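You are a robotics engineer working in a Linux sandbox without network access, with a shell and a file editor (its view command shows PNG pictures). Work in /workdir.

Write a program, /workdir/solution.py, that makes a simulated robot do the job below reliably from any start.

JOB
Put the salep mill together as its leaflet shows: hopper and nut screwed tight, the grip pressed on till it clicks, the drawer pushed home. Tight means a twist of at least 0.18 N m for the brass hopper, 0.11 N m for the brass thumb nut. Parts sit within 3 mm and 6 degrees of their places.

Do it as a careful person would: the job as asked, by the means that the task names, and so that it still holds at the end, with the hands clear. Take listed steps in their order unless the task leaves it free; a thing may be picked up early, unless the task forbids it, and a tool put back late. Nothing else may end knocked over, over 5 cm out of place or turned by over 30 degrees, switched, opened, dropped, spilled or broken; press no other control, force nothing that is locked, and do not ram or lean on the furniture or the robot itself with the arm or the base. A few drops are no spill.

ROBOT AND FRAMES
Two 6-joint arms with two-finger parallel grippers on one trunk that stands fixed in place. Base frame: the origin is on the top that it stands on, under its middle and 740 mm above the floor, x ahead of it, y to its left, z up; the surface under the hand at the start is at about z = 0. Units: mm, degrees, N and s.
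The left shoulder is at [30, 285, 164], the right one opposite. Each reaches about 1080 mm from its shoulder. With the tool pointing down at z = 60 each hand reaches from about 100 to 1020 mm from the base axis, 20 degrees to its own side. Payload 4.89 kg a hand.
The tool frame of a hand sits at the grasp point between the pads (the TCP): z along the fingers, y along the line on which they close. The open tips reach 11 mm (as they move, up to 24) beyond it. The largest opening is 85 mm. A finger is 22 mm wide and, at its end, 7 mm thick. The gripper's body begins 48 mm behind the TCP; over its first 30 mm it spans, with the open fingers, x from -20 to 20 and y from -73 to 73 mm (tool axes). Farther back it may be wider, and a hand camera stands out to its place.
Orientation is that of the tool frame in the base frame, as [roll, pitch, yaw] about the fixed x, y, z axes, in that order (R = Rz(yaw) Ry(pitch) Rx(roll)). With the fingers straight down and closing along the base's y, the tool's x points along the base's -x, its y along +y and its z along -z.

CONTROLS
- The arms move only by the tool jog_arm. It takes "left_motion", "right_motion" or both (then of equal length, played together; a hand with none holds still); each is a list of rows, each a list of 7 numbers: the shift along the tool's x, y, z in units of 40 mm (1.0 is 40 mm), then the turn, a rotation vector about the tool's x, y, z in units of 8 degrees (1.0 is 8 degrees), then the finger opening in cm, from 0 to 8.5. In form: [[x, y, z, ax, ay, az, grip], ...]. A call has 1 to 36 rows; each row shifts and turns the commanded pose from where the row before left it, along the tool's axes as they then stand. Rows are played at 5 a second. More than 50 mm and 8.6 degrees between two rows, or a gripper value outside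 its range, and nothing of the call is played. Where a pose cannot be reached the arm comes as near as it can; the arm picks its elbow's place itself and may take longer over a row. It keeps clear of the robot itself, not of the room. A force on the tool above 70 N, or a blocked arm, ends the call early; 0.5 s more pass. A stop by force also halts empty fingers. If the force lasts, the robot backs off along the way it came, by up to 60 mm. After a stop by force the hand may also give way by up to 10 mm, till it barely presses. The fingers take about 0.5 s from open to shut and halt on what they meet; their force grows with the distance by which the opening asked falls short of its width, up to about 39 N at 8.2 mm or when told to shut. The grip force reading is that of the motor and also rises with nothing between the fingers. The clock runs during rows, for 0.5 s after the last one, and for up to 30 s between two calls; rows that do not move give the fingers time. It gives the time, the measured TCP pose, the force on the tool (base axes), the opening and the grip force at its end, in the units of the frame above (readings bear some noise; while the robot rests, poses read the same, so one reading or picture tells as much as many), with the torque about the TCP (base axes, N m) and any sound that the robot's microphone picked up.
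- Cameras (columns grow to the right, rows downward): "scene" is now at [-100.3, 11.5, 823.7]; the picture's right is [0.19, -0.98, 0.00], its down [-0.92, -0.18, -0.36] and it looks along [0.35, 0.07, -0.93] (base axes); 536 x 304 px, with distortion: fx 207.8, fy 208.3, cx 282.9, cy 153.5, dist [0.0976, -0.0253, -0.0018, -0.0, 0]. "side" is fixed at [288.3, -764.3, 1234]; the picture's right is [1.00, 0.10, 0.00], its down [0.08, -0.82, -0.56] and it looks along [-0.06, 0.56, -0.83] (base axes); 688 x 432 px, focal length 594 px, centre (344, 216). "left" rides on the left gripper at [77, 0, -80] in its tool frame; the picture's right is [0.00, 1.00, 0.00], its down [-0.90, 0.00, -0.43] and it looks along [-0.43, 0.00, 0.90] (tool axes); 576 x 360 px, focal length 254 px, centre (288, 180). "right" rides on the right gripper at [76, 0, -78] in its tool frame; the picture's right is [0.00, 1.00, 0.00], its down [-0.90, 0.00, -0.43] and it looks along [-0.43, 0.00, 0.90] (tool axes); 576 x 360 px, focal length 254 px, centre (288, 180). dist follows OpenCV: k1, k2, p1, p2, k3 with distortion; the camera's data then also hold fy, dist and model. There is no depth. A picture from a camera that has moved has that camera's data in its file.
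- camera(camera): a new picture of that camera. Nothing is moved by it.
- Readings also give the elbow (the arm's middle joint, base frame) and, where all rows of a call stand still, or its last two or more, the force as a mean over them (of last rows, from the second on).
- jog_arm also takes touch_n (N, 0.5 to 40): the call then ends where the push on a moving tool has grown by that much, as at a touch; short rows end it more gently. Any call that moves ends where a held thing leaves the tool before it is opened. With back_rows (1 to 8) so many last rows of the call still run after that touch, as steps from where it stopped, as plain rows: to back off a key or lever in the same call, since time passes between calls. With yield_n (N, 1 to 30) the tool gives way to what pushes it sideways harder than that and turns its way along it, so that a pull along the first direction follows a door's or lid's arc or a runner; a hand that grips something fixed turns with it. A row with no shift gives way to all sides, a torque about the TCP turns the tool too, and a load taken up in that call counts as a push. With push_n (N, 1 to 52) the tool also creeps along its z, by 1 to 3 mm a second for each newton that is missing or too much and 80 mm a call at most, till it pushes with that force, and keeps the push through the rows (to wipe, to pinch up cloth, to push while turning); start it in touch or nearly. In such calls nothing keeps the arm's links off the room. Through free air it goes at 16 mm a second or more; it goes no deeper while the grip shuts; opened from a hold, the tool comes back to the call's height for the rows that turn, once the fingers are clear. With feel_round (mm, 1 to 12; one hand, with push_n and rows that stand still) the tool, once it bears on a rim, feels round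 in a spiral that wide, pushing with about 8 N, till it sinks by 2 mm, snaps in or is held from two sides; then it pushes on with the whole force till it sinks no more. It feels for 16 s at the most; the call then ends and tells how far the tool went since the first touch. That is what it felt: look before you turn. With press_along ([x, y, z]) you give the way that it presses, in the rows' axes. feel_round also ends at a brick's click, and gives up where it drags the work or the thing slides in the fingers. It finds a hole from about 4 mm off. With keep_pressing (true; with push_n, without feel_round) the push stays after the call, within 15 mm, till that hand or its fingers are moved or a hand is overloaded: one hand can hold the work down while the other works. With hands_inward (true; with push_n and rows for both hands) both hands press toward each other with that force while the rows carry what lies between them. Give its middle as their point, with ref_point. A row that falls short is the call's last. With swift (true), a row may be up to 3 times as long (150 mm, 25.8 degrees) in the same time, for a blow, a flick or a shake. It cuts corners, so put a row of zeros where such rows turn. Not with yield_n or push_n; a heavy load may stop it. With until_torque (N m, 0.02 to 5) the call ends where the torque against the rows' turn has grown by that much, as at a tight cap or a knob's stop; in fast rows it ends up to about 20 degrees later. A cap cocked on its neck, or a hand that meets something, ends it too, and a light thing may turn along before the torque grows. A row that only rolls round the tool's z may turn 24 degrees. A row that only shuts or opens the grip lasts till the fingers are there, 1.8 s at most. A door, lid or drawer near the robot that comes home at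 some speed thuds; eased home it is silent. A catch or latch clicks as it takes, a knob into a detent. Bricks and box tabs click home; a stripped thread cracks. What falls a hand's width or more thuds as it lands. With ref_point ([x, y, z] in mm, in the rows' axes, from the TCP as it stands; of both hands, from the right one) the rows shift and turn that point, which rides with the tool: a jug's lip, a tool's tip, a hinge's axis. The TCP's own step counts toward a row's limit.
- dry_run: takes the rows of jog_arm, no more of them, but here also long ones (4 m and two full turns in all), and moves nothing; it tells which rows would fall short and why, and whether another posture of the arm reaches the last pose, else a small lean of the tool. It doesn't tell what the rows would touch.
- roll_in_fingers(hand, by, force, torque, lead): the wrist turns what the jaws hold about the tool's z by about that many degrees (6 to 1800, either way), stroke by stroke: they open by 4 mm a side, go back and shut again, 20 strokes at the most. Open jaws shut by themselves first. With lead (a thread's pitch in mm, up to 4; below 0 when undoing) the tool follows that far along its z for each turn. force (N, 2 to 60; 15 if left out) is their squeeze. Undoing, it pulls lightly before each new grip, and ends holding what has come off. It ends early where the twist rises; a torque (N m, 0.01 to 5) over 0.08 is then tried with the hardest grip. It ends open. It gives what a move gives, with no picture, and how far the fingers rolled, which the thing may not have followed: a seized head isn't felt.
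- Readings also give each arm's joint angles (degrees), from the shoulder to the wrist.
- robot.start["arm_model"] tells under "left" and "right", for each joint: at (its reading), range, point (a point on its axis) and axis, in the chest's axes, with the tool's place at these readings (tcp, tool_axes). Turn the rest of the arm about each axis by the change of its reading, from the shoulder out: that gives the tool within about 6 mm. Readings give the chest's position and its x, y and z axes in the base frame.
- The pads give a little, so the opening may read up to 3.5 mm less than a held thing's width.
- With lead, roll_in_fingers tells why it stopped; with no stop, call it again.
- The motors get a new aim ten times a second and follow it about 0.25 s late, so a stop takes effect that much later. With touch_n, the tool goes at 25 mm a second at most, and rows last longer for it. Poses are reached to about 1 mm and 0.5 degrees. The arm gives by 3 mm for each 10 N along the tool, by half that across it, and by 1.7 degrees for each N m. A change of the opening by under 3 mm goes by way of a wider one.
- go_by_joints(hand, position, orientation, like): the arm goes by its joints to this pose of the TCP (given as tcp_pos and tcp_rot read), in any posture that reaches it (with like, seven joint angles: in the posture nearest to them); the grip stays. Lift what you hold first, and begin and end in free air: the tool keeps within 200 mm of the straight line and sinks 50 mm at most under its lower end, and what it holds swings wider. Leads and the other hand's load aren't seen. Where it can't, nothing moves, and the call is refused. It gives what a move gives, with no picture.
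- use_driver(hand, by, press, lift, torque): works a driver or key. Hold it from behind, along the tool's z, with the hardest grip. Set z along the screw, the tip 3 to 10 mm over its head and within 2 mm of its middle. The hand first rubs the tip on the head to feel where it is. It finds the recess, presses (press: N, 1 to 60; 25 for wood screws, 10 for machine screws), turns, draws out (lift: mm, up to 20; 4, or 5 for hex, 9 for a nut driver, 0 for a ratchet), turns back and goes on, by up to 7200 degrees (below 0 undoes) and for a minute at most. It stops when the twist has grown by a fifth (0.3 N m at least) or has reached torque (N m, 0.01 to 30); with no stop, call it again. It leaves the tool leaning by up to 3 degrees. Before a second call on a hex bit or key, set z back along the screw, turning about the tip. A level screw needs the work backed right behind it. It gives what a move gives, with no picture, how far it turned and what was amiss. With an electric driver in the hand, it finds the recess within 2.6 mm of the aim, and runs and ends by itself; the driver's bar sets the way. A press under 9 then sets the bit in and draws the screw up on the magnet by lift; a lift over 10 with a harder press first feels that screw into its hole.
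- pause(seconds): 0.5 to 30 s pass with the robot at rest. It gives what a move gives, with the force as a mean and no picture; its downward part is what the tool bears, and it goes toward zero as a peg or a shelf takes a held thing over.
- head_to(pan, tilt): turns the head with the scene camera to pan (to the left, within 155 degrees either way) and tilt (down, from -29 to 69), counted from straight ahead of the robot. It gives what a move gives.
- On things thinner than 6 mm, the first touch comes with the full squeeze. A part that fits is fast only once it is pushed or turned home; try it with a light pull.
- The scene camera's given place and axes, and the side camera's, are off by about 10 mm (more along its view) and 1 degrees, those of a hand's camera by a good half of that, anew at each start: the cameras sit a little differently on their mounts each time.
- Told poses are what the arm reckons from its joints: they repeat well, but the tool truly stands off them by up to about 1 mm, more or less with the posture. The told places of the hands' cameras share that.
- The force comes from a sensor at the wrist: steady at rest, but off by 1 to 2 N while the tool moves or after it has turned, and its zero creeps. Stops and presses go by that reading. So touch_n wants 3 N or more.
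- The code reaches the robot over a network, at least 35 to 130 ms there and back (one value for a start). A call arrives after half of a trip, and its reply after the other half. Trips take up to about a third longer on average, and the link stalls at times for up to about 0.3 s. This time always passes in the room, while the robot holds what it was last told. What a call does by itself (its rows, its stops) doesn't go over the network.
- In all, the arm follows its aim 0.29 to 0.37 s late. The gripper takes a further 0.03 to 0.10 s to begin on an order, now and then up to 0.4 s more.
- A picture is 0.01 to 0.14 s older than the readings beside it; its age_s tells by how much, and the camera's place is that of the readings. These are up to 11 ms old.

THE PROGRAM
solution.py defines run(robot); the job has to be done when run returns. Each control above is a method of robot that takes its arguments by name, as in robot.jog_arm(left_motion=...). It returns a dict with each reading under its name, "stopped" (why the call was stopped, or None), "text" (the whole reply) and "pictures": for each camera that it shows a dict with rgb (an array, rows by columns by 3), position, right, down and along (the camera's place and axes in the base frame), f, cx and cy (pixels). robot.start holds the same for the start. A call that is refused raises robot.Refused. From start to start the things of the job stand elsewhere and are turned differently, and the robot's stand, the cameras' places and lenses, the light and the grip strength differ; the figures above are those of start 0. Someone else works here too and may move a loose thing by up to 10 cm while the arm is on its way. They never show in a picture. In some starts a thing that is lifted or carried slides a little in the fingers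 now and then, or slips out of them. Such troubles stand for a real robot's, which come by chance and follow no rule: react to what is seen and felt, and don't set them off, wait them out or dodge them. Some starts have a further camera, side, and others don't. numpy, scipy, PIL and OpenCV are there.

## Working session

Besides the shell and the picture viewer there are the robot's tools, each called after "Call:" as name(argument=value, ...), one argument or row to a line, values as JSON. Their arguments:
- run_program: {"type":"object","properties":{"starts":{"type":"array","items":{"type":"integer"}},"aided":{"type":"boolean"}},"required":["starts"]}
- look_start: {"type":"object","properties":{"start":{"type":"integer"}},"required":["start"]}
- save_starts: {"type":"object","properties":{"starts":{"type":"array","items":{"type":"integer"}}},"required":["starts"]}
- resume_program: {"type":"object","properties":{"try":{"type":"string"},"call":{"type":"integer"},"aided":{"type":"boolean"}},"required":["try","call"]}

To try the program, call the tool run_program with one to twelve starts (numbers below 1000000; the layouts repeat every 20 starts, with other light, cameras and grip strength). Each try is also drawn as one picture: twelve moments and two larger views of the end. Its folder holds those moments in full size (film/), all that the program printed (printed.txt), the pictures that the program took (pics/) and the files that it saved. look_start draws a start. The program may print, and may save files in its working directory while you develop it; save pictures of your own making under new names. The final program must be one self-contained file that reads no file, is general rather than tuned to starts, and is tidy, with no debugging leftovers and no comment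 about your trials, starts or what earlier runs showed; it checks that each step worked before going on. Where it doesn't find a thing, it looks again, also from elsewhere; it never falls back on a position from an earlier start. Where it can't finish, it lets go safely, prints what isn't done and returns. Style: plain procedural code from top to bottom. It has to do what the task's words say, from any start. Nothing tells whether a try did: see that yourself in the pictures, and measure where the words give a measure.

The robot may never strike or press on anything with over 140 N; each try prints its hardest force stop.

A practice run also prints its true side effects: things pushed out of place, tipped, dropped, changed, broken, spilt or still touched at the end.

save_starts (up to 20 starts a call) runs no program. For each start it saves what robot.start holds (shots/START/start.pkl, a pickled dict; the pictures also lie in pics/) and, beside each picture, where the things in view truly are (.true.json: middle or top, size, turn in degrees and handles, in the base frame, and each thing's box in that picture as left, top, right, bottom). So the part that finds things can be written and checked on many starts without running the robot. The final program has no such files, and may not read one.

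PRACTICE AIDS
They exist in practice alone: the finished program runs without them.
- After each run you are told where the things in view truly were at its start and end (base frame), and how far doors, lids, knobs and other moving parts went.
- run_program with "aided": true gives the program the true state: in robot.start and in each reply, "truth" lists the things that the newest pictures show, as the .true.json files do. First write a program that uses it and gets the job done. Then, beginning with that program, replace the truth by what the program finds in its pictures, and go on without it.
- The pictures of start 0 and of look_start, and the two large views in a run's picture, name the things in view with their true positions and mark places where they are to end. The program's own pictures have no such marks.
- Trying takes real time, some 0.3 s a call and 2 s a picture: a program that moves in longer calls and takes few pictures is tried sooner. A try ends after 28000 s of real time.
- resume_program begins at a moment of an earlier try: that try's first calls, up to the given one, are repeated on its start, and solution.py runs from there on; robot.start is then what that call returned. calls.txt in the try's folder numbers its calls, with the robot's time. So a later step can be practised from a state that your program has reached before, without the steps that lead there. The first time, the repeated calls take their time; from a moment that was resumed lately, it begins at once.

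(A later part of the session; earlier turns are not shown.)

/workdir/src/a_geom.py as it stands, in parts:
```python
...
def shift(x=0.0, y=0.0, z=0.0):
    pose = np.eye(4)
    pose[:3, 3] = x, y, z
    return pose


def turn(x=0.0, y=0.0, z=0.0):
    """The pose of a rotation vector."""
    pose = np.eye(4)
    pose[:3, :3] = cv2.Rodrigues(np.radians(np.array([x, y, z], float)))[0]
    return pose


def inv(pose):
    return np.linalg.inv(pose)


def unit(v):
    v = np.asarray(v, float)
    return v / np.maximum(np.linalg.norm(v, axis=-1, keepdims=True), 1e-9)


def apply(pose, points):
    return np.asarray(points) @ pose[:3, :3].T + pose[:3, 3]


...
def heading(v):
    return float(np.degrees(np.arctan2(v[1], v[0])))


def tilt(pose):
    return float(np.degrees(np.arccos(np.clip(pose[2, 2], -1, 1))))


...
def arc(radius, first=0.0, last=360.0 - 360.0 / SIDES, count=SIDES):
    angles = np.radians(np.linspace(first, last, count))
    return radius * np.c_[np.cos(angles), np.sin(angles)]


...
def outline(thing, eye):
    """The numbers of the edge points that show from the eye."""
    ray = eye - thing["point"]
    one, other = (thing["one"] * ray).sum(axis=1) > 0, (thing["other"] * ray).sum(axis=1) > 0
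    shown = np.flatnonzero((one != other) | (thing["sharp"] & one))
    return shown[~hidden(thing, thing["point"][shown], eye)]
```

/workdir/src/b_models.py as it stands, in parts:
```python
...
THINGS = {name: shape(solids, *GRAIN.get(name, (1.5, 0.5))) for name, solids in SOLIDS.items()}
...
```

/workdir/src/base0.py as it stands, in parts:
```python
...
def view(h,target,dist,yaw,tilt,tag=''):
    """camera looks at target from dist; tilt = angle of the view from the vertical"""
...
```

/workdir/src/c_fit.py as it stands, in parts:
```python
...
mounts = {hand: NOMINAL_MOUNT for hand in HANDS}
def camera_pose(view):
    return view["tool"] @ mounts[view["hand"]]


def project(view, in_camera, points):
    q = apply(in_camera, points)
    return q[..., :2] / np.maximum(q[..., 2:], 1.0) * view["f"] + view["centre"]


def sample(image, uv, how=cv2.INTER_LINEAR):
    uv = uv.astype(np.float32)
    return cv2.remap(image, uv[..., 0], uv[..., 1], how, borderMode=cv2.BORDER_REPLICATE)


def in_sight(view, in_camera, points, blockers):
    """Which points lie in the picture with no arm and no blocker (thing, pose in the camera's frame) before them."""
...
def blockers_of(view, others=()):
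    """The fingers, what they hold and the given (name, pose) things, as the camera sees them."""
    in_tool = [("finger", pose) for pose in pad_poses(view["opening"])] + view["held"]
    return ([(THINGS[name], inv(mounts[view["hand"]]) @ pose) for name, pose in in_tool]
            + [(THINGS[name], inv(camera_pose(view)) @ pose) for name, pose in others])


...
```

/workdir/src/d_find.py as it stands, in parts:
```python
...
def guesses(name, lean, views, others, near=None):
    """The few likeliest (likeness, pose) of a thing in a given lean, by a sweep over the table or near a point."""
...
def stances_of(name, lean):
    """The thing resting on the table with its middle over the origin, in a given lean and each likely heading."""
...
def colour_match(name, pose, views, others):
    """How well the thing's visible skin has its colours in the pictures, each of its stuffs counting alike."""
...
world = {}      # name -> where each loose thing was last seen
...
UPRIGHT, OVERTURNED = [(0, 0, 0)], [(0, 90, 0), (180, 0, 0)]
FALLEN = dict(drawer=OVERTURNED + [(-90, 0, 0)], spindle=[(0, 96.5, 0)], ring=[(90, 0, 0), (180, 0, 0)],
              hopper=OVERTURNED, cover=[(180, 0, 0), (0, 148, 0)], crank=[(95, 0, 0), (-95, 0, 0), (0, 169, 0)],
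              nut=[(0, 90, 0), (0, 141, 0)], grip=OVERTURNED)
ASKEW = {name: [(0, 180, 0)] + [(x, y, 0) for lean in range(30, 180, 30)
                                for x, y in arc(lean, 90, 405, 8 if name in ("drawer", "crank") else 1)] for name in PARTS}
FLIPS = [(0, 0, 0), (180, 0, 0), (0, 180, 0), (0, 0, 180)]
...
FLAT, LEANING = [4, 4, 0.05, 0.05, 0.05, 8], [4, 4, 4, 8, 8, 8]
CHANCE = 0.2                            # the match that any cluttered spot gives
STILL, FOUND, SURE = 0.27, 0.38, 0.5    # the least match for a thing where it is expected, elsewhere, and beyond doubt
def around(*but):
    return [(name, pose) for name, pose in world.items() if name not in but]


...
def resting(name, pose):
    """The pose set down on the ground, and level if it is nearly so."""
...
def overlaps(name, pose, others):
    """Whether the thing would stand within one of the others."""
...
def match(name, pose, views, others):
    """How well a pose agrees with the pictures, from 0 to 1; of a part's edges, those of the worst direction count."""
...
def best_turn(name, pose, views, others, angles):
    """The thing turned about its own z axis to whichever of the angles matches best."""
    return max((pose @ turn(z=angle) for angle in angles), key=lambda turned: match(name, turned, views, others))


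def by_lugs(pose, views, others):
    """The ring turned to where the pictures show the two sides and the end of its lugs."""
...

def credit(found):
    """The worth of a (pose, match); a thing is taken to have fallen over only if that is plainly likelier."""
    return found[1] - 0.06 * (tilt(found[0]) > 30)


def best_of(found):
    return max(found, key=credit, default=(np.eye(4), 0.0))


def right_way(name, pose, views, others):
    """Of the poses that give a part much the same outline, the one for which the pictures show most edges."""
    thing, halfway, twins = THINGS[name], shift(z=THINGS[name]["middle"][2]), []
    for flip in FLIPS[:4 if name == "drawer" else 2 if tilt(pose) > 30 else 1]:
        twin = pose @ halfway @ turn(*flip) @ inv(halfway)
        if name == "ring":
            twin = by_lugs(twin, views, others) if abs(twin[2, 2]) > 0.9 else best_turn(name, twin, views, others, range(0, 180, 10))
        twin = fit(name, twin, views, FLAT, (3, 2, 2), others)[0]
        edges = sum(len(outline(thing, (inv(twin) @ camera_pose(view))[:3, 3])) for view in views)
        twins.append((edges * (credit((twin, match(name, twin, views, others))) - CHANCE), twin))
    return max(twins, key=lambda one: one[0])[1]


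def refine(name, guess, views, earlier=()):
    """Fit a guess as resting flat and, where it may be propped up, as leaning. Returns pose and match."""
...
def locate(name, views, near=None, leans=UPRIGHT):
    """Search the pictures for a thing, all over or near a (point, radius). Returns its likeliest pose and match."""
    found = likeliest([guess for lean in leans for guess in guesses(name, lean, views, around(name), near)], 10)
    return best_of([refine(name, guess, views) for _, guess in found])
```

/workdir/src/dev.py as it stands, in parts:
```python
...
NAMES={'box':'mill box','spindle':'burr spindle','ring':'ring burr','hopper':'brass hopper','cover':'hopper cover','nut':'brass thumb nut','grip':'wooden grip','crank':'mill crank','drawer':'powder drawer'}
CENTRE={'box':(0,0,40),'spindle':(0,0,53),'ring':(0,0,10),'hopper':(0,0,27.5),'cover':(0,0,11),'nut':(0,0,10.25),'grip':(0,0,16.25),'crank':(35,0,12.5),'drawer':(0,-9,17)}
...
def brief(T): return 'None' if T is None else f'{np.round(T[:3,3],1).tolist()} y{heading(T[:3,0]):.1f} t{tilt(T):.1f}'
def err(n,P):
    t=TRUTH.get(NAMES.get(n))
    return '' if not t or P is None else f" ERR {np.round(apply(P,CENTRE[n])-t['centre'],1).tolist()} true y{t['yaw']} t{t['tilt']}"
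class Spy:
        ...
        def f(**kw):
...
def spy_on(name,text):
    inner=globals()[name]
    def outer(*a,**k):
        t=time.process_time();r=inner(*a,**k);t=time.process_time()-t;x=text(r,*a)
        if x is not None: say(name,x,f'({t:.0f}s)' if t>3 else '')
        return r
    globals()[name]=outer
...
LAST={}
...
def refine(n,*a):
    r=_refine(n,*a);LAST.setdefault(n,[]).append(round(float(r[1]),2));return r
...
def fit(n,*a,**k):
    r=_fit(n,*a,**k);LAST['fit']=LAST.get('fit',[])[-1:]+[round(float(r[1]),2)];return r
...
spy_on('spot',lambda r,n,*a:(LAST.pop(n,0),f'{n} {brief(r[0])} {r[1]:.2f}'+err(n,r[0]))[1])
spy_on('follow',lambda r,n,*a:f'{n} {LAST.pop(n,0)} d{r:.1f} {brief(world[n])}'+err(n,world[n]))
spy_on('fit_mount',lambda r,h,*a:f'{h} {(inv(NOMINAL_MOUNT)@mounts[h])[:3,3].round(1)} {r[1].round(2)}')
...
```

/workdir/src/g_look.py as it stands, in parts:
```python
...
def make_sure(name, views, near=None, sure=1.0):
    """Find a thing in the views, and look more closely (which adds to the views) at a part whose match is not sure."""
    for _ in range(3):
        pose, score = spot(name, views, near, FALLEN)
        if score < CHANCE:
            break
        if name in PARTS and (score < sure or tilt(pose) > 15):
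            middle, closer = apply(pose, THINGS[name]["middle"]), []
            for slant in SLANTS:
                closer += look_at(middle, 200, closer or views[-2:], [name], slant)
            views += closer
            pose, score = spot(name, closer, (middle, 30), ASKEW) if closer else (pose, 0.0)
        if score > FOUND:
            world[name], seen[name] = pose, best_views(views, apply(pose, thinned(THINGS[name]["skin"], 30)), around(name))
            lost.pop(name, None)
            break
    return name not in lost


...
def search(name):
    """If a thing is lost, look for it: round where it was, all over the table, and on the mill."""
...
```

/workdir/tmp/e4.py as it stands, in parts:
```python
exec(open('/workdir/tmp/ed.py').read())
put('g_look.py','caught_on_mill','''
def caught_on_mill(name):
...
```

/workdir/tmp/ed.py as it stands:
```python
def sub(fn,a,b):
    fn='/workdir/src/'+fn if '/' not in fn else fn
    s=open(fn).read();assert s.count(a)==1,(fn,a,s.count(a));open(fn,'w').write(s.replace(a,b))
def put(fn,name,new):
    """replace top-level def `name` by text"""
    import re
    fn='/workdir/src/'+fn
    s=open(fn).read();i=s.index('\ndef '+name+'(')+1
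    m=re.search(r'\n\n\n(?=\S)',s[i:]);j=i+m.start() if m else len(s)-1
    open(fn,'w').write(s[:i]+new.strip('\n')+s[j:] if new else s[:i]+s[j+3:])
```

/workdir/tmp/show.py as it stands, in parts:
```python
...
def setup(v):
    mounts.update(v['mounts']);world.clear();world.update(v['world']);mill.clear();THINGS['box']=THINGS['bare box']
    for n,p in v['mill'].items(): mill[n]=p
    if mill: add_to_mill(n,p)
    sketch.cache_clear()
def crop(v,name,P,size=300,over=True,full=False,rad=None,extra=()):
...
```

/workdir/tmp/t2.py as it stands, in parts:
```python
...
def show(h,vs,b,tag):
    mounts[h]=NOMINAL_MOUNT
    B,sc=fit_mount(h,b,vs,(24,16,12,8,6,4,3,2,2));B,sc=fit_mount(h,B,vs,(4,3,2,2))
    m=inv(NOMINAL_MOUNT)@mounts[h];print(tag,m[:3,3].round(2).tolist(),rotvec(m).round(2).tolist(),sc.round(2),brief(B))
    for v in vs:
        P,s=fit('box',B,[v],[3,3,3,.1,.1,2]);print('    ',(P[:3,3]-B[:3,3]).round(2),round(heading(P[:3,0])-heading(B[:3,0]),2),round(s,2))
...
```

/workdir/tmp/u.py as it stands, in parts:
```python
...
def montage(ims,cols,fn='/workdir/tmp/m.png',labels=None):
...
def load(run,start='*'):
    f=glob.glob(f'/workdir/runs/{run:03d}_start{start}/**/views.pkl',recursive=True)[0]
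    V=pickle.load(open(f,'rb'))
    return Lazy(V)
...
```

```bash
cd /workdir; export OMP_NUM_THREADS=1 OPENBLAS_NUM_THREADS=1; cat > tmp/n1.py <<'E'
exec(open('/workdir/tmp/show.py').read())
V=load(23,'125');vs=[V[i] for i in range(142,149)];setup(vs[2]);c=np.array(vs[2]['truth'][NAMES['nut']]['centre']);print(vs[2]['truth'][NAMES['nut']])
res=[]
for yaw in range(0,360,20):
    P=shift(*c)@turn(z=yaw)@turn(y=90)@shift(z=-10.25)
    P,s=fit('nut',P,vs,FLAT,(4,3,2,2),around('nut'))
    res.append((match('nut',P,vs,around('nut')),s,heading(P[:,2]),P))
res.sort(key=lambda r:-r[0])
for r in res[:6]: print(np.round(r[:3],2))
P=res[0][3];ims=[]
for v in vs:
    Q,s=fit('nut',P,[v],FLAT,(4,3,2,2),around('nut'));print(round(s,2),round(match('nut',Q,[v],around('nut')),2),round(colour_match('nut',Q,[v],around('nut')),2),end=' | ')
    ims+=[crop(v,'nut',Q,250,False,rad=14),crop(v,'nut',Q,250,True,rad=14)]
montage(ims,4)
for lean in [(0,0,0)]+ASKEW['nut']:
    print(np.round(lean),[(round(float(a),2),round(heading(b[:,2]))) for a,b in guesses('nut',lean,vs[1:3],around('nut'),(c,30))])
E
python tmp/n1.py
```

```text
{'name': 'brass thumb nut', 'centre': [348.0, 358.0, 23.0], 'size': [25.0, 25.0, 20.0], 'yaw': 41.0, 'tilt': 90, 'foot_top_z': [6.0, 40.0]}
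[  0.59   0.66 130.41]
[  0.58   0.66 131.51]
[  0.47   0.46 -41.78]
[  0.35   0.41 -66.54]
[   0.34    0.4  -160.35]
[   0.33    0.39 -102.67]
0.8 0.72 0.64 | 0.62 0.57 0.9 | 0.72 0.68 0.7 | 0.66 0.63 0.76 | 0.71 0.67 0.69 | 0.7 0.66 0.66 | 0.72 0.57 0.45 | [0 0 0] [(0.2, 0), (0.18, 0)]
[  0 180   0] [(0.15, 0), (0.13, 0)]
[ 0. 30.  0.] [(0.22, -120), (0.22, 70), (0.21, -20), (0.2, -70), (0.2, -170)]
[ 0. 60.  0.] [(0.2, -130), (0.19, 30), (0.19, 160), (0.17, -20), (0.17, -90)]
[ 0. 90.  0.] [(0.18, 30), (0.16, -10), (0.16, 30), (0.16, 140), (0.16, 150)]
[  0. 120.   0.] [(0.23, 60), (0.19, 130), (0.19, 10), (0.18, -150), (0.16, 10)]
[  0. 150.   0.] [(0.23, 80), (0.22, 120), (0.21, 60), (0.21, 100), (0.2, -160)]
```

View /workdir/tmp/m.png

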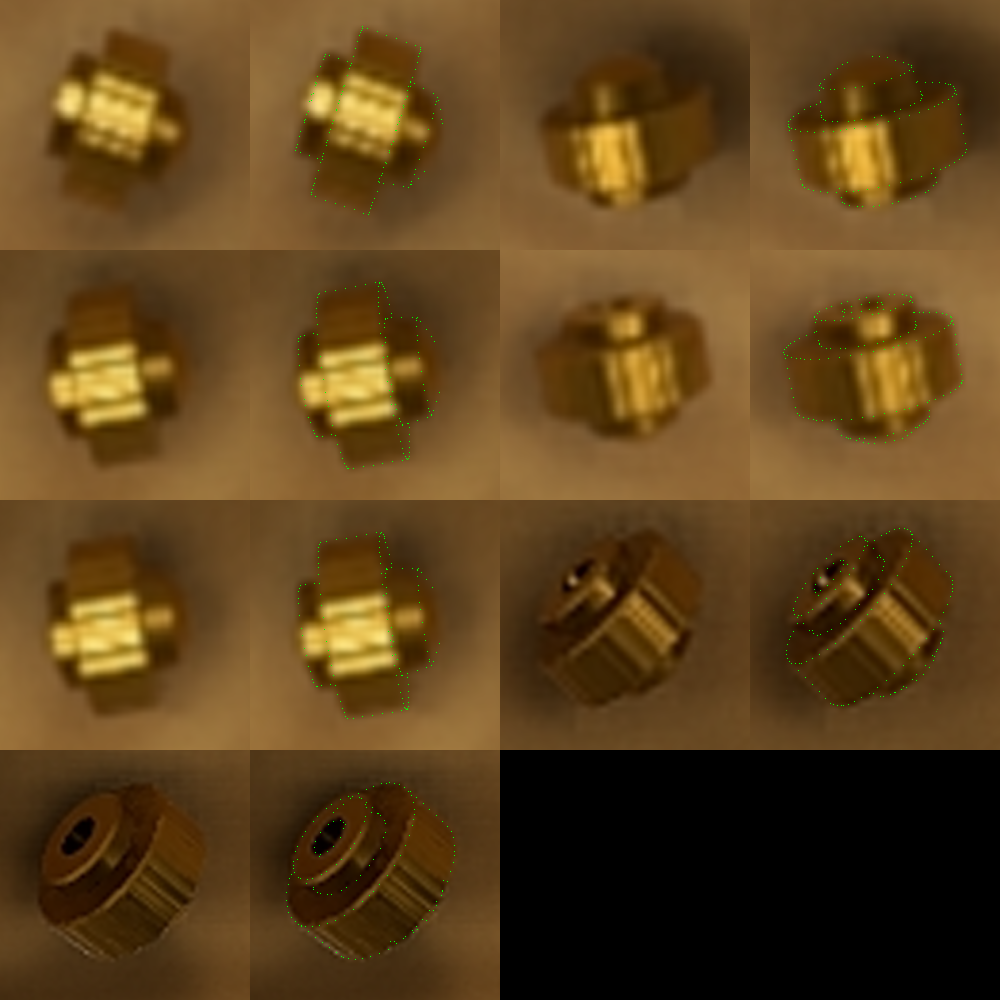

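```bash
cd /workdir; export OMP_NUM_THREADS=1 OPENBLAS_NUM_THREADS=1; cat > tmp/n2.py <<'E'
exec(open('/workdir/tmp/show.py').read())
S=pickle.load(open('/workdir/tmp/nutset.pkl','rb'))['nut']
def hole(pose,view):
    C=inv(camera_pose(view))@pose
    dots=np.array([np.c_[arc(r,0,330,12),np.zeros(12)] for r in (1.8,5.2)])
    t=np.log(sample(view['image'],project(view,C,dots)).mean(axis=2))
    d=t[1]-t[0]
    return np.median(d),np.percentile(d,25),np.median(t[1])-np.median(t[0])
R=[];last=None;keep=[]
for r,s,i,t,q in S:
    if t==90: continue
    if (r,s)!=last: V=load(r,s);last=(r,s)
    v=V[i];mounts.update(v['mounts']);world.clear();world.update(v['world']);c=np.array(v['truth'][NAMES['nut']]['centre'])
    o=around('nut')
    P=max((fit('nut',shift(*c)@turn(z=y)@turn(y=t)@shift(z=-10.25),[v],FLAT,(4,3,2,2),o) for y in (range(0,360,30) if t==148 else [0])),key=lambda f:f[1])
    if P[1]<0.35: continue
    P=P[0];T=fit('nut',P@shift(z=8.65)@turn(180,0,0)@shift(z=-8.65),[v],FLAT,(3,2,2),o)[0]
    up,down=(P,T) if t==0 else (T,P)
    R.append((t,q,match('nut',up,[v],o),match('nut',down,[v],o),*hole(down,v),r,int(s),i))
R=np.array(R);np.set_printoptions(suppress=True,precision=2,linewidth=150)
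print(R[R[:,0]>0]);U=R[R[:,0]==0];print(len(U));print(np.percentile(np.c_[U[:,2]-U[:,3],U[:,4:7]],[0,5,25,50,75,95,100],axis=0));print(U[np.argsort(-U[:,5])[:8]])
E
python tmp/n2.py
```

```text
[[148.   319.     0.62   0.6    0.89   0.75   0.87  23.   125.    85.  ]
 [148.   283.     0.59   0.62   1.03   0.85   1.03  23.   125.    86.  ]
 [148.   274.     0.53   0.5    0.82   0.78   0.79  23.   125.    87.  ]
 [148.   259.     0.75   0.73   1.35   1.32   1.34  23.   125.    88.  ]
 [148.   145.     0.44   0.48   1.9    1.84   1.91  23.   125.    89.  ]
 [180.   312.     0.8    0.82   0.52   0.34   0.45  23.   125.    98.  ]
 [180.   273.     0.51   0.55   0.45  -0.13   0.48  23.   125.    99.  ]
 [180.   259.     0.69   0.74   1.34   1.31   1.33  23.   125.   100.  ]
 [180.   283.     0.64   0.73   0.78   0.71   0.82  23.   125.   101.  ]
 [180.   162.     0.62   0.68   1.33   1.27   1.32  23.   125.   102.  ]
 [180.   318.     0.75   0.69   0.48   0.32   0.51  23.   125.   115.  ]
 [180.   272.     0.76   0.75   0.52   0.16   0.52  23.   125.   116.  ]
 [180.   265.     0.59   0.63   0.98   0.91   0.99  23.   125.   117.  ]
 [180.   282.     0.68   0.69   0.61   0.52   0.61  23.   125.   118.  ]
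 [180.   161.     0.55   0.58   1.26   1.14   1.23  23.   125.   119.  ]
 [180.   317.     0.74   0.69   0.47   0.37   0.46  23.   125.   128.  ]
 [180.   274.     0.54   0.62   0.84   0.8    0.83  23.   125.   129.  ]
 [180.   266.     0.61   0.6    0.99   0.87   0.97  23.   125.   130.  ]
 [180.   288.     0.7    0.7    0.42   0.23   0.44  23.   125.   131.  ]
 [180.   161.     0.5    0.57   1.11   1.02   1.11  23.   125.   132.  ]]
152
[[-0.13 -0.74 -0.97 -0.9 ]
 [ 0.   -0.47 -0.69 -0.71]
 [ 0.08 -0.29 -0.49 -0.43]
 [ 0.11 -0.1  -0.29 -0.22]
 [ 0.14  0.04 -0.13  0.03]
 [ 0.18  0.16 -0.03  0.15]
 [ 0.22  0.19  0.09  0.2 ]]
[[  0.   159.     0.57   0.48   0.19   0.09   0.2   17.     6.    83.  ]
 [  0.   157.     0.53   0.45   0.07   0.06   0.13  20.    60.    58.  ]
 [  0.   151.     0.51   0.45   0.15   0.03   0.13  23.   139.   117.  ]
 [  0.   166.     0.56   0.57   0.1    0.     0.14  19.    54.    66.  ]
 [  0.   151.     0.46   0.46   0.14  -0.01   0.12  23.   139.   114.  ]
 [  0.   157.     0.65   0.53   0.15  -0.02   0.09  23.   142.    74.  ]
 [  0.   167.     0.67   0.55   0.01  -0.03   0.1   22.   128.    54.  ]
 [  0.   147.     0.66   0.58   0.13  -0.03   0.15  16.    12.   109.  ]]
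```

```bash
cd /workdir; export OMP_NUM_THREADS=1 OPENBLAS_NUM_THREADS=1; cat > tmp/n3.py <<'E'
exec(open('/workdir/tmp/show.py').read())
S=pickle.load(open('/workdir/tmp/nutset.pkl','rb'))['grip']
def hole(pose,view):
    C=inv(camera_pose(view))@pose
    dots=np.array([np.c_[arc(r,0,330,12),np.zeros(12)] for r in (1.8,5.6)])
    t=np.log(sample(view['image'],project(view,C,dots)).mean(axis=2))
    return unit(inv(C)[:3,3])[2],np.median(t[1]-t[0])
R=[];last=None;ims=[]
for r,s,i,t,q in S:
    if t!=90 or (r==16 and i>86): continue
    if (r,s)!=last: V=load(r,s);last=(r,s)
    v=V[i];mounts.update(v['mounts']);world.clear();world.update(v['world']);tr=v['truth'][NAMES['grip']];c=np.array(tr['centre'])
    o=around('grip')
    P=max((fit('grip',shift(*c)@turn(z=y)@turn(y=t)@shift(z=-16.25),[v],FLAT,(4,3,2,2),o) for y in range(0,360,20)),key=lambda f:f[1])
    if P[1]<0.35: continue
    P=P[0];T=fit('grip',P@shift(z=16.25)@turn(180,0,0)@shift(z=-16.25),[v],FLAT,(3,2,2),o)[0]
    R.append((r,int(s),i,q,heading(P[:,2]),match('grip',P,[v],o),match('grip',T,[v],o),*hole(P,v),*hole(T,v)))
    if hole(P,v)[0]<-0.3: ims.append(crop(v,'grip',P,160,False))
np.set_printoptions(suppress=True,precision=2,linewidth=150);print(np.array(R));montage(ims,6)
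E
python tmp/n3.py
```

```text
[[  16.     13.     80.    288.      0.26    0.62    0.43    0.33   -0.23   -0.23    0.09]
 [  16.     13.     81.    150.      0.05    0.77    0.52    0.63    0.02   -0.49   -0.  ]
 [  16.     13.     83.    274.   -119.67    0.78    0.48    0.34   -0.09   -0.23    0.02]
 [  16.     13.     84.    149.   -119.74    0.7     0.48    0.6     0.06   -0.45    0.08]
 [  16.     13.     86.    284.   -119.14    0.68    0.43    0.33   -0.12   -0.23    0.13]
 [  17.     10.    273.    319.     41.1     0.54    0.5    -0.22    0.12    0.32    0.02]
 [  17.     10.    274.    273.     38.15    0.66    0.42    0.09   -0.1     0.02    0.04]
 [  17.     10.    275.    273.     37.45    0.57    0.37   -0.14    0.07    0.25    0.01]
 [  17.     10.    276.    308.     38.19    0.63    0.46    0.07   -0.1     0.03    0.04]
 [  17.     10.    277.    170.     40.12    0.57    0.4     0.19   -0.25   -0.      0.02]
 [  17.     10.    281.    271.     38.63    0.7     0.48    0.49   -0.11   -0.39    0.01]
 [  17.     10.    282.    158.     38.88    0.66    0.48    0.76   -0.08   -0.67    0.01]
 [  17.      5.    511.    320.    -15.34    0.65    0.53   -0.21    0.43    0.3     0.04]
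 [  17.      5.    512.    287.    -16.07    0.7     0.45    0.02    0.      0.08    0.09]
 [  17.      5.    513.    287.    -15.48    0.68    0.44   -0.09    0.16    0.2     0.04]
 [  17.      5.    515.    171.    -14.99    0.72    0.3     0.35   -0.15   -0.17   -0.05]
 [  19.     56.     16.    225.     12.36    0.78    0.45   -0.18    0.55    0.31   -0.03]
 [  19.     56.     17.    230.     13.01    0.64    0.43    0.19   -0.     -0.04    0.06]
 [  19.     56.     21.    284.     13.14    0.63    0.46    0.46   -0.14   -0.35    0.08]
 [  19.     56.     22.    211.     15.84    0.54    0.4     0.64   -0.04   -0.52    0.07]
 [  20.     73.     14.    222.      0.47    0.79    0.45    0.09   -0.11    0.05    0.09]
 [  20.     73.     15.    218.      0.29    0.81    0.51   -0.52    0.87    0.62   -0.12]
 [  20.     73.    154.    268.      0.18    0.64    0.47    0.42   -0.23   -0.32    0.06]
 [  20.     73.    155.    139.      0.43    0.74    0.43    0.76   -0.03   -0.65    0.03]
 [  20.     73.    158.    284.   -161.18    0.75    0.46    0.12   -0.2    -0.01    0.05]
 [  20.     73.    159.    273.   -161.52    0.76    0.46   -0.06    0.22    0.17   -0.1 ]
 [  20.     73.    160.    266.   -161.47    0.8     0.47    0.5    -0.03   -0.41    0.02]
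 [  20.     73.    162.    128.   -162.38    0.57    0.42    0.94   -0.23   -0.91    0.02]
 [  23.    136.     18.    230.     13.18    0.62    0.42   -0.17    0.3     0.3     0.03]
 [  23.    136.     19.    225.     13.21    0.61    0.42    0.19   -0.03   -0.04    0.03]
 [  23.    136.     39.    285.     12.98    0.63    0.48    0.45   -0.15   -0.35    0.02]
 [  23.    136.    108.    171.     10.48    0.55    0.38    0.31   -0.25   -0.13    0.06]
 [  23.    136.    111.    307.    -63.1     0.62    0.45   -0.11    0.12    0.21   -0.03]
 [  23.    136.    112.    284.    -63.05    0.61    0.43   -0.11    0.12    0.22   -0.01]
 [  23.    136.    113.    272.    -62.96    0.62    0.48   -0.23    0.56    0.34    0.02]
 [  23.    136.    114.    291.    -62.22    0.59    0.4     0.42   -0.05   -0.32    0.06]
 [  23.    136.    117.    317.    -61.73    0.52    0.44   -0.18    0.17    0.27    0.03]
 [  23.    136.    118.    281.    -62.82    0.65    0.43   -0.1     0.12    0.21    0.03]
 [  23.    136.    119.    275.    -62.95    0.59    0.43   -0.18    0.25    0.28    0.02]
 [  23.    136.    120.    314.    -62.05    0.61    0.44   -0.11    0.06    0.21    0.04]
 [  23.    136.    121.    169.    -63.15    0.61    0.4    -0.24    0.8     0.4    -0.01]
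 [  23.    136.    131.    319.     25.13    0.55    0.47   -0.23    0.18    0.32   -0.01]
 [  23.    136.    132.    271.     27.21    0.7     0.45   -0.06    0.05    0.17   -0.07]
 [  23.    136.    133.    268.     28.26    0.68    0.48   -0.48    0.3     0.56    0.08]]
```

View /workdir/tmp/m.png

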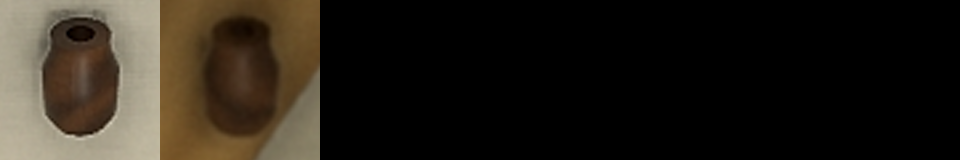

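```bash
cd /workdir; export OMP_NUM_THREADS=1 OPENBLAS_NUM_THREADS=1; python - <<'E'
exec(open('tmp/ed.py').read())
sub('d_find.py',"nut=[(0, 90, 0), (0, 141, 0)], grip=OVERTURNED)","nut=OVERTURNED + [(0, 148, 0)], grip=OVERTURNED + [(0, 124, 0)])")
sub('d_find.py','''def credit(found):''','''def bore_shown(pose, views, others):
    """How plainly the pictures show a dark bore in a part's foot; below zero if they show that there is none."""
    dots, shade = np.array([np.c_[arc(r, 0, 330, 12), np.zeros(12)] for r in (1.8, 5.4)]), 0.0
    for view in views:
        in_camera = inv(camera_pose(view)) @ pose
        if unit(inv(in_camera)[:3, 3])[2] < -0.4 and in_sight(view, in_camera, dots[1], blockers_of(view, others)).all():
            inner, outer = np.log(sample(view["image"], project(view, in_camera, dots)).mean(axis=2))
            shade += np.median(outer - inner) - 0.28
    return np.clip(shade, -0.3, 0.3)


def credit(found):''')
put('d_find.py','right_way','''
def right_way(name, pose, views, others):
    """Of the poses that give a part much the same outline, the one for which the pictures speak most."""
    thing, halfway, twins, bored = THINGS[name], shift(z=THINGS[name]["middle"][2]), [], name in ("nut", "grip")
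    for flip in FLIPS[:4 if name == "drawer" else 2 if bored or tilt(pose) > 30 else 1]:
        twin = pose @ halfway @ turn(*flip) @ inv(halfway)
        if name == "ring":
            twin = by_lugs(twin, views, others) if abs(twin[2, 2]) > 0.9 else best_turn(name, twin, views, others, range(0, 180, 10))
        twin = fit(name, twin, views, FLAT, (3, 2, 2), others)[0]
        edges = sum(len(outline(thing, (inv(twin) @ camera_pose(view))[:3, 3])) for view in views)
        worth = credit((twin, match(name, twin, views, others))) + (bore_shown(twin, views, others) if bored else 0)
        twins.append((edges * (worth - CHANCE), twin))
    return max(twins, key=lambda one: one[0])[1]
''')
put('g_look.py','spot','''
def spot(name, views, near):
    """The likeliest pose of a thing, upright or else fallen over, and its match."""
    upright = locate(name, views, near)
    return best_of([upright, locate(name, views, near, FALLEN.get(name, []) if upright[1] < SURE else [])])


def examine(name, views, middle):
    """The likeliest pose of a part in close views of it, however it may lie or lean, and its match."""
    found = best_of([locate(name, views, (middle, 30), leans) for leans in (UPRIGHT, ASKEW[name])])
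    place = shift(*apply(found[0], THINGS[name]["middle"]) if found[1] > CHANCE else middle)
    fits = [fit(name, resting(name, place @ stance), views, FLAT, others=around(name))
            for lean in FALLEN[name] for stance in stances_of(name, lean)[::2]]
    return best_of([found] + [refine(name, pose, views) for pose, _ in sorted(fits, key=credit)[-3:]])
''')
sub('g_look.py',"spot(name, views, near, FALLEN)","spot(name, views, near)")
sub('g_look.py',"spot(name, closer, (middle, 30), ASKEW)","examine(name, closer, middle)")
sub('dev.py',"spy_on('follow'","spy_on('examine',lambda r,n,*a:(LAST.pop(n,0),f'{n} {brief(r[0])} {r[1]:.2f}'+err(n,r[0]))[1])\nspy_on('follow'")
E
cat > tmp/ex.py <<'E'
# ex.py half : re-run examine on all closer pairs
exec(open('/workdir/tmp/show.py').read())
import time,re
D=sorted(d for d in glob.glob('/workdir/runs/0[12]*') if int(os.path.basename(d)[:3]) in (19,20,22,23))
only=sys.argv[2:] 
for d in D[int(sys.argv[1])::2]:
    r,s=os.path.basename(d).split('_start');r=int(r)
    try: V=load(r,s)
    except Exception: continue
    last=0
    for l in open(d+'/log.txt'):
        m=re.search(r'view (\d+)',l)
        if m: last=int(m[1]);fresh=True;continue
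        m=re.match(r'# (?:spot|examine) (\w+) .* t([\d.]+) ([\d.]+) ERR',l)
        if not m or not fresh or last>=len(V): continue
        fresh=False;n=m[1];v=V[last]
        if 'make_sure' not in v['by'] or (only and n not in only): continue
        t=v['truth'][NAMES[n]];setup(v);t0=time.process_time()
        P,sc=examine(n,[V[last-1],v],np.array(t['centre'])+[3,-2,0])
        e=np.linalg.norm(apply(P,CENTRE[n])-t['centre']);bad=abs(tilt(P)-t['tilt'])>10 or e>5
        if bad or t['tilt']>30 or abs(float(m[2])-t['tilt'])>10: print(r,s,last,n,'true',t['tilt'],'old',m[2],m[3],'new',round(tilt(P)),round(sc,2),'e',round(e,1),f'{time.process_time()-t0:.0f}s','BAD'*bool(bad),flush=True)
        else: print('.',end='')
E
(python tmp/ex.py 0 > tmp/o0.txt 2>&1 &  python tmp/ex.py 1 > tmp/o1.txt 2>&1; wait); cat tmp/o0.txt tmp/o1.txt
```

```text
........19 56 17 grip true 90 old 91.0 0.52 new 91 0.53 e 1.7 2s 
.19 58 35 spindle true 97 old 96.4 0.49 new 96 0.49 e 1.5 2s 
..20 60 68 nut true 1 old 94.4 0.29 new 90 0.33 e 86.2 1s BAD
20 60 79 nut true 1 old 0.0 0.18 new 148 0.39 e 89.1 2s BAD
.........20 72 15 spindle true 97 old 96.8 0.50 new 97 0.5 e 0.3 4s 
20 72 29 spindle true 97 old 95.9 0.49 new 96 0.49 e 1.3 3s 
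............23 135 43 spindle true 103 old 30.0 0.26 new 2 0.28 e 63.0 6s BAD
23 135 45 spindle true 103 old 148.5 0.28 new 149 0.28 e 36.6 7s BAD
23 135 47 spindle true 103 old 2.9 0.24 new 98 0.28 e 11.8 6s BAD
23 135 50 spindle true 103 old 102.6 0.55 new 103 0.55 e 1.5 6s 
23 135 56 spindle true 97 old 96.9 0.55 new 97 0.56 e 0.9 2s 
.....23 138 23 spindle true 97 old 96.6 0.42 new 97 0.41 e 0.6 3s 
....23 142 52 cover true 119 old 120.0 0.54 new 120 0.54 e 1.0 5s 
.......................20 73 15 grip true 90 old 91.2 0.82 new 91 0.82 e 0.6 2s 
20 73 56 hopper true 0 old 0.0 0.19 new 0 0.0 e 177.5 0s BAD
20 73 58 hopper true 0 old 21.5 0.19 new 0 0.0 e 177.5 0s BAD
20 73 60 hopper true 0 old 20.7 0.22 new 0 0.0 e 177.5 0s BAD
20 73 70 hopper true 0 old 0.0 0.20 new 0 0.0 e 177.5 0s BAD
20 73 72 hopper true 0 old 175.9 0.25 new 0 0.0 e 177.5 0s BAD
20 73 74 hopper true 0 old 0.0 0.22 new 0 0.0 e 177.5 1s BAD
20 73 98 hopper true 0 old 0.0 0.20 new 0 0.0 e 176.0 0s BAD
20 73 108 hopper true 0 old 5.0 0.14 new 0 0.0 e 176.0 0s BAD
..20 73 160 grip true 90 old 89.2 0.80 new 89 0.8 e 0.7 3s 
.22 125 26 drawer true 0 old 149.6 0.21 new 2 0.59 e 1.3 8s 
...22 125 64 drawer true 0 old 177.2 0.20 new 1 0.66 e 2.0 10s 
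...................23 125 87 nut true 148 old 30.0 0.58 new 9 0.51 e 0.8 3s BAD
23 125 100 nut true 180 old 2.5 0.62 new 180 0.64 e 0.3 3s 
.23 125 117 nut true 180 old 1.4 0.70 new 178 0.7 e 0.9 3s 
23 125 130 nut true 180 old 5.8 0.59 new 175 0.63 e 0.9 3s 
23 125 144 nut true 90 old 21.3 0.37 new 90 0.63 e 0.7 3s 
23 125 146 nut true 90 old 5.5 0.44 new 90 0.63 e 0.7 3s 
..23 136 19 grip true 90 old 90.6 0.57 new 91 0.57 e 0.9 2s 
......23 136 73 hopper true 74 old 73.4 0.54 new 73 0.55 e 1.1 12s 
23 136 113 grip true 90 old 81.9 0.58 new 80 0.58 e 0.5 3s BAD
23 136 119 grip true 90 old 86.6 0.67 new 87 0.67 e 1.4 2s 
23 136 133 grip true 90 old 89.5 0.68 new 89 0.69 e 1.8 3s 
..23 139 39 spindle true 97 old 96.7 0.30 new 97 0.47 e 0.8 6s 
23 139 41 spindle true 97 old 96.8 0.47 new 97 0.47 e 1.7 4s 
23 139 61 hopper true 0 old 3.2 0.13 new 180 0.43 e 4.6 4s BAD
23 139 80 hopper true 0 old 175.3 0.23 new 0 0.0 e 294.2 0s BAD
..
```

```bash
cd /workdir; export OMP_NUM_THREADS=1 OPENBLAS_NUM_THREADS=1; grep -c "bore_shown" src/d_find.py; grep -c "examine" src/g_look.py src/dev.py; cat > tmp/n4.py <<'E'
exec(open('/workdir/tmp/show.py').read())
ims=[]
for r,s,i,n in ((23,'125',87,'nut'),(20,'60',79,'nut'),(23,'139',61,'hopper')):
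    V=load(r,s);vs=[V[i-1],V[i]];setup(vs[1]);t=vs[1]['truth'][NAMES[n]]
    P,sc=examine(n,vs,np.array(t['centre'])+[3,-2,0]);print(t,brief(P),sc,[round(match(n,P,[v],around(n)),2) for v in vs],bore_shown(P,vs,around(n)))
    for v in vs: ims+=[crop(v,n,P,250,False),crop(v,n,P,250)]
    if i==87:
        res=[]
        for y in range(0,360,20):
            Q,s1=fit(n,resting(n,shift(*t['centre'])@turn(z=y)@turn(y=148)@shift(z=-10.25)),vs,FLAT,others=around(n));res.append((s1,Q))
        for s1,Q in sorted(res,key=lambda a:-a[0])[:3]:
            R=refine(n,Q,vs);print(round(s1,2),brief(Q),round(match(n,Q,vs,around(n)),2),bore_shown(Q,vs,around(n)),brief(R[0]),R[1])
montage(ims,4)
E
python tmp/n4.py
```

```text
2
src/g_look.py:2
src/dev.py:1
{'name': 'brass thumb nut', 'centre': [445.0, 128.0, 10.0], 'size': [25.0, 25.0, 20.0], 'yaw': -18.0, 'tilt': 148, 'foot_top_z': [-7.0, 28.0]} [445.8, 128.3, -0.3] yaw 100.2 tilt 9.0 0.5092625355782129 [np.float64(0.54), np.float64(0.44)] 0.0
0.66 [443.8, 123.3, 18.8] yaw -95.6 tilt 148.0 0.55 0.3 [443.9, 123.3, 18.8] yaw -93.3 tilt 148.0 0.5502258737113803
0.64 [444.1, 123.2, 18.8] yaw -88.7 tilt 148.0 0.57 0.3 [443.9, 123.3, 18.8] yaw -93.0 tilt 148.0 0.5511722554308905
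0.58 [443.2, 123.2, 18.8] yaw -108.2 tilt 148.0 0.45 0.3 [443.9, 123.4, 19.2] yaw -107.6 tilt 149.3 0.5516684483851738
{'name': 'brass thumb nut', 'centre': [285.0, -67.0, 169.0], 'size': [25.0, 25.0, 20.0], 'yaw': -143.0, 'tilt': 1, 'foot_top_z': [158.0, 180.0]} [286.0, -78.3, 88.8] yaw -101.7 tilt 148.0 0.3884363177133404 [np.float64(0.0), np.float64(0.39)] 0.0
{'name': 'brass hopper', 'centre': [284.0, -18.0, 102.0], 'size': [56.0, 56.0, 55.0], 'yaw': 93.0, 'tilt': 0, 'foot_top_z': [74.0, 129.0]} [283.8, -17.2, 125.0] yaw 2.5 tilt 180.0 0.427943478731452 [np.float64(0.36), np.float64(0.48)] 0.0
```

View /workdir/tmp/m.png

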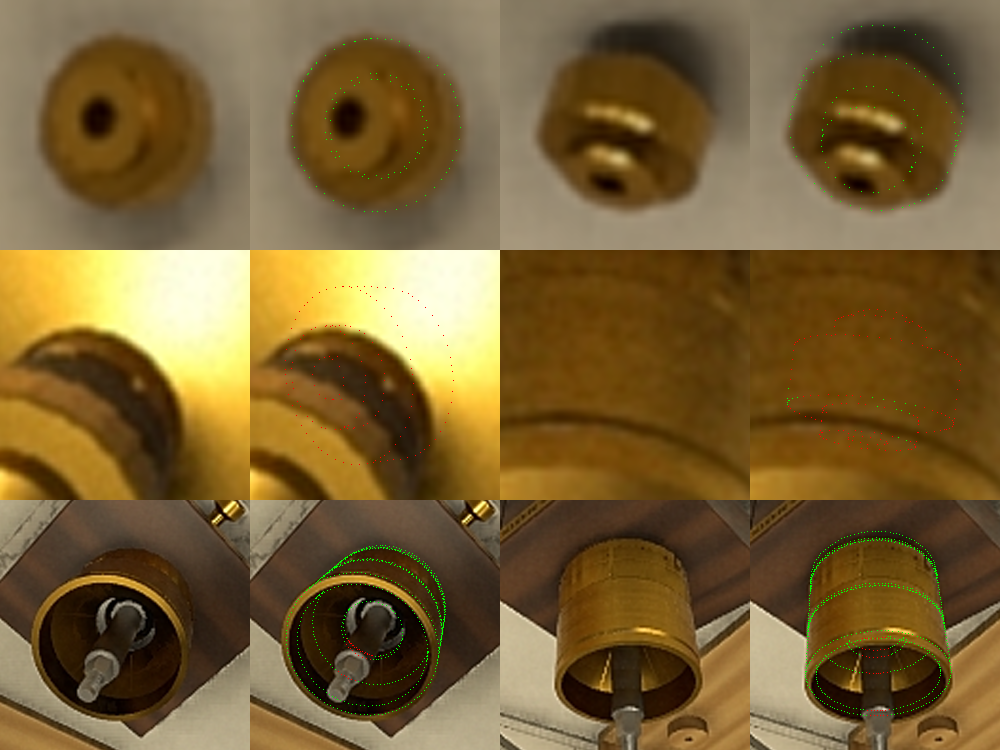

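```bash
cd /workdir; export OMP_NUM_THREADS=1 OPENBLAS_NUM_THREADS=1; python - <<'E'
exec(open('tmp/ed.py').read())
put('d_find.py','bore_shown','''
def bore_shown(name, pose, views, others):
    """How plainly the pictures show the dark bore in the foot of the nut or grip; below zero if they show none there."""
    dots, shade = np.array([np.c_[arc(r, 0, 330, 12), np.zeros(12)] for r in (1.8, 5.4)]), 0.0
    for view in views if name in ("nut", "grip") else []:
        in_camera = inv(camera_pose(view)) @ pose
        if unit(inv(in_camera)[:3, 3])[2] < -0.4 and in_sight(view, in_camera, dots[1], blockers_of(view, others)).all():
            inner, outer = np.log(sample(view["image"], project(view, in_camera, dots)).mean(axis=2))
            shade += np.median(outer - inner) - 0.28
    return np.clip(shade, -0.3, 0.3)
''')
put('d_find.py','right_way','''
def right_way(name, pose, views, others):
    """Of the poses that give a part much the same outline, the one for which the pictures speak most."""
    thing, halfway, twins = THINGS[name], shift(z=THINGS[name]["middle"][2]), []
    for flip in FLIPS[:4 if name == "drawer" else 2 if name in ("nut", "grip") or tilt(pose) > 30 else 1]:
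        twin = pose @ halfway @ turn(*flip) @ inv(halfway)
        if name == "ring":
            twin = by_lugs(twin, views, others) if abs(twin[2, 2]) > 0.9 else best_turn(name, twin, views, others, range(0, 180, 10))
        twin = fit(name, twin, views, FLAT, (3, 2, 2), others)[0]
        edges = sum(len(outline(thing, (inv(twin) @ camera_pose(view))[:3, 3])) for view in views)
        worth = credit((twin, match(name, twin, views, others))) + bore_shown(name, twin, views, others)
        twins.append((edges * (worth - CHANCE), twin))
    return max(twins, key=lambda one: one[0])[1]
''')
put('g_look.py','examine','''
def examine(name, views, middle):
    """The likeliest pose of a part in close views of it, however it may lie or lean, and its match."""
    found, others = best_of([locate(name, views, (middle, 30), leans) for leans in (UPRIGHT, ASKEW[name])]), around(name)
    place = shift(*apply(found[0], THINGS[name]["middle"]) if found[1] > CHANCE else middle)
    fallen = [resting(name, place @ stance) for lean in FALLEN[name] for stance in stances_of(name, lean)[::2]]
    fits = [fit(name, pose, views, FLAT, others=others) for pose in fallen if not overlaps(name, pose, others)]
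    return max([found] + [refine(name, pose, views) for pose, _ in sorted(fits, key=credit)[-3:]],
               key=lambda one: credit(one) + bore_shown(name, one[0], views, others) / 3)
''')
E
(python tmp/ex.py 0 nut grip hopper cover ring > tmp/o0.txt 2>&1 &  python tmp/ex.py 1 nut grip hopper cover ring > tmp/o1.txt 2>&1; wait); cat tmp/o0.txt tmp/o1.txt | grep -v " 0.0 e"; cat tmp/mc.py
```

```text
.....19 56 17 grip true 90 old 91.0 0.52 new 91 0.53 e 1.7 4s 
...............23 142 52 cover true 119 old 120.0 0.54 new 120 0.54 e 1.0 3s 
...............20 73 15 grip true 90 old 91.2 0.82 new 91 0.82 e 0.6 2s 
..20 73 160 grip true 90 old 89.2 0.80 new 89 0.8 e 0.7 3s 
......23 125 87 nut true 148 old 30.0 0.58 new 150 0.55 e 1.1 3s 
23 125 100 nut true 180 old 2.5 0.62 new 180 0.64 e 0.3 3s 
.23 125 117 nut true 180 old 1.4 0.70 new 178 0.7 e 0.9 3s 
23 125 130 nut true 180 old 5.8 0.59 new 175 0.63 e 0.9 3s 
23 125 144 nut true 90 old 21.3 0.37 new 90 0.63 e 0.7 3s 
23 125 146 nut true 90 old 5.5 0.44 new 90 0.63 e 0.7 4s 
.23 136 19 grip true 90 old 90.6 0.57 new 91 0.57 e 0.9 2s 
...23 136 73 hopper true 74 old 73.4 0.54 new 73 0.55 e 1.1 12s 
23 136 113 grip true 90 old 81.9 0.58 new 80 0.58 e 0.5 3s BAD
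23 136 119 grip true 90 old 86.6 0.67 new 87 0.67 e 1.4 2s 
23 136 133 grip true 90 old 89.5 0.68 new 89 0.69 e 1.8 3s 
.
exec(open('/workdir/tmp/mock.py').read())
choose_grasp=_c
EV=[]
def wrapf(n,f):
    g=globals()[n]
    def h(*a): r=g(*a);EV.append(f(*a));return r
    globals()[n]=h
_dc=drag_clear
def drag_clear(n):
    global move
    m=move;G=[]
    def move(h,*g,**k):
        if k.get('pace')==2: G.append(g[0][:3,3]-aims[h][:3,3])
        return m(h,*g,**k)
    try: _dc(n)
    finally: move=m
    world[n]=shift(*G[0]*.7)@world[n]
wrapf('pick',lambda n,c:f'{n[:2]*(n!=N)}{c[0][0]}{180-tilt(c[1]):.0f}');wrapf('put_down',lambda h:f'>{tilt(world[N]):.0f}');wrapf('drag_clear',lambda n:'DRAG')
def case(N,k):
    rng=np.random.default_rng(k);r,B=init(k%20);lost.clear();balked.clear();link.update(robot=r,readings=r.start,clicks=0)
    for h in HANDS: S[h]=aims[h]=parking(h);jaws[h]=85
    link['readings']=r.rd()
    for p in PARTS[:PARTS.index(N)]: world.pop(p);mill[p]=SEATS[p]
    if mill: add_to_mill(p,SEATS[p])
    else: make_room()
    L=(FALLEN[N]+UPRIGHT*(N!='spindle'));L=L[k%len(L)];c=world[N][:3,3]
    while 1:
        P=resting(N,shift(*(c+rng.normal(0,75,3)))@turn(z=rng.uniform(0,360))@turn(*L));q=apply(P,THINGS[N]['skin'])
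        feet=np.vstack([arm_links(h,aims[h])[0] for h in HANDS]+[CAMERA_POST])
        if np.ptp(ground(q))==0 and cKDTree(cloud(around(N))).query(q)[0].min()>2 and not overlaps(N,P,around(N)) and ball_gap(np.c_[q,0*q[:,0]],feet)>0 and q[:,0].min()>0: break
    world[N]=P;EV.clear();rest=DROPS.get(N,(0,0))[1]
    ways=[[shift(0,o,2)@SEATS[N] for o in(-98,-46)]] if N=='drawer' else [[shift(z=rest)@SEATS[N]@turn(z=y+e) for e in((0,70) if N=='crank' else(0,))] for y in((0,180) if N=='ring' else YAWS)]
    return L,P,ways
if sys.argv[0].endswith('mc.py'):
  for N in sys.argv[2:]:
    print(N,end=': ');import collections;C=collections.Counter()
    for k in eval(sys.argv[1]):
        L,P,ways=case(N,k);t=time.time()
        try: get_hold(N,ways)
        except Setback as e: EV.append(f'FAIL {str(e)[:12]} {P[:3,3].round().astype(int)}')
        C[len([e for e in EV if e[0]!='>'])]+=1
        if len(EV)>3 or 'FAIL' in EV[-1]: print(f"{k} t{tilt(P):.0f}{'xy'[L[0]==0]}",*EV,*[f'{time.time()-t:.0f}s']*(time.time()-t>8),end=' | ',flush=True)
    print(dict(C))
```

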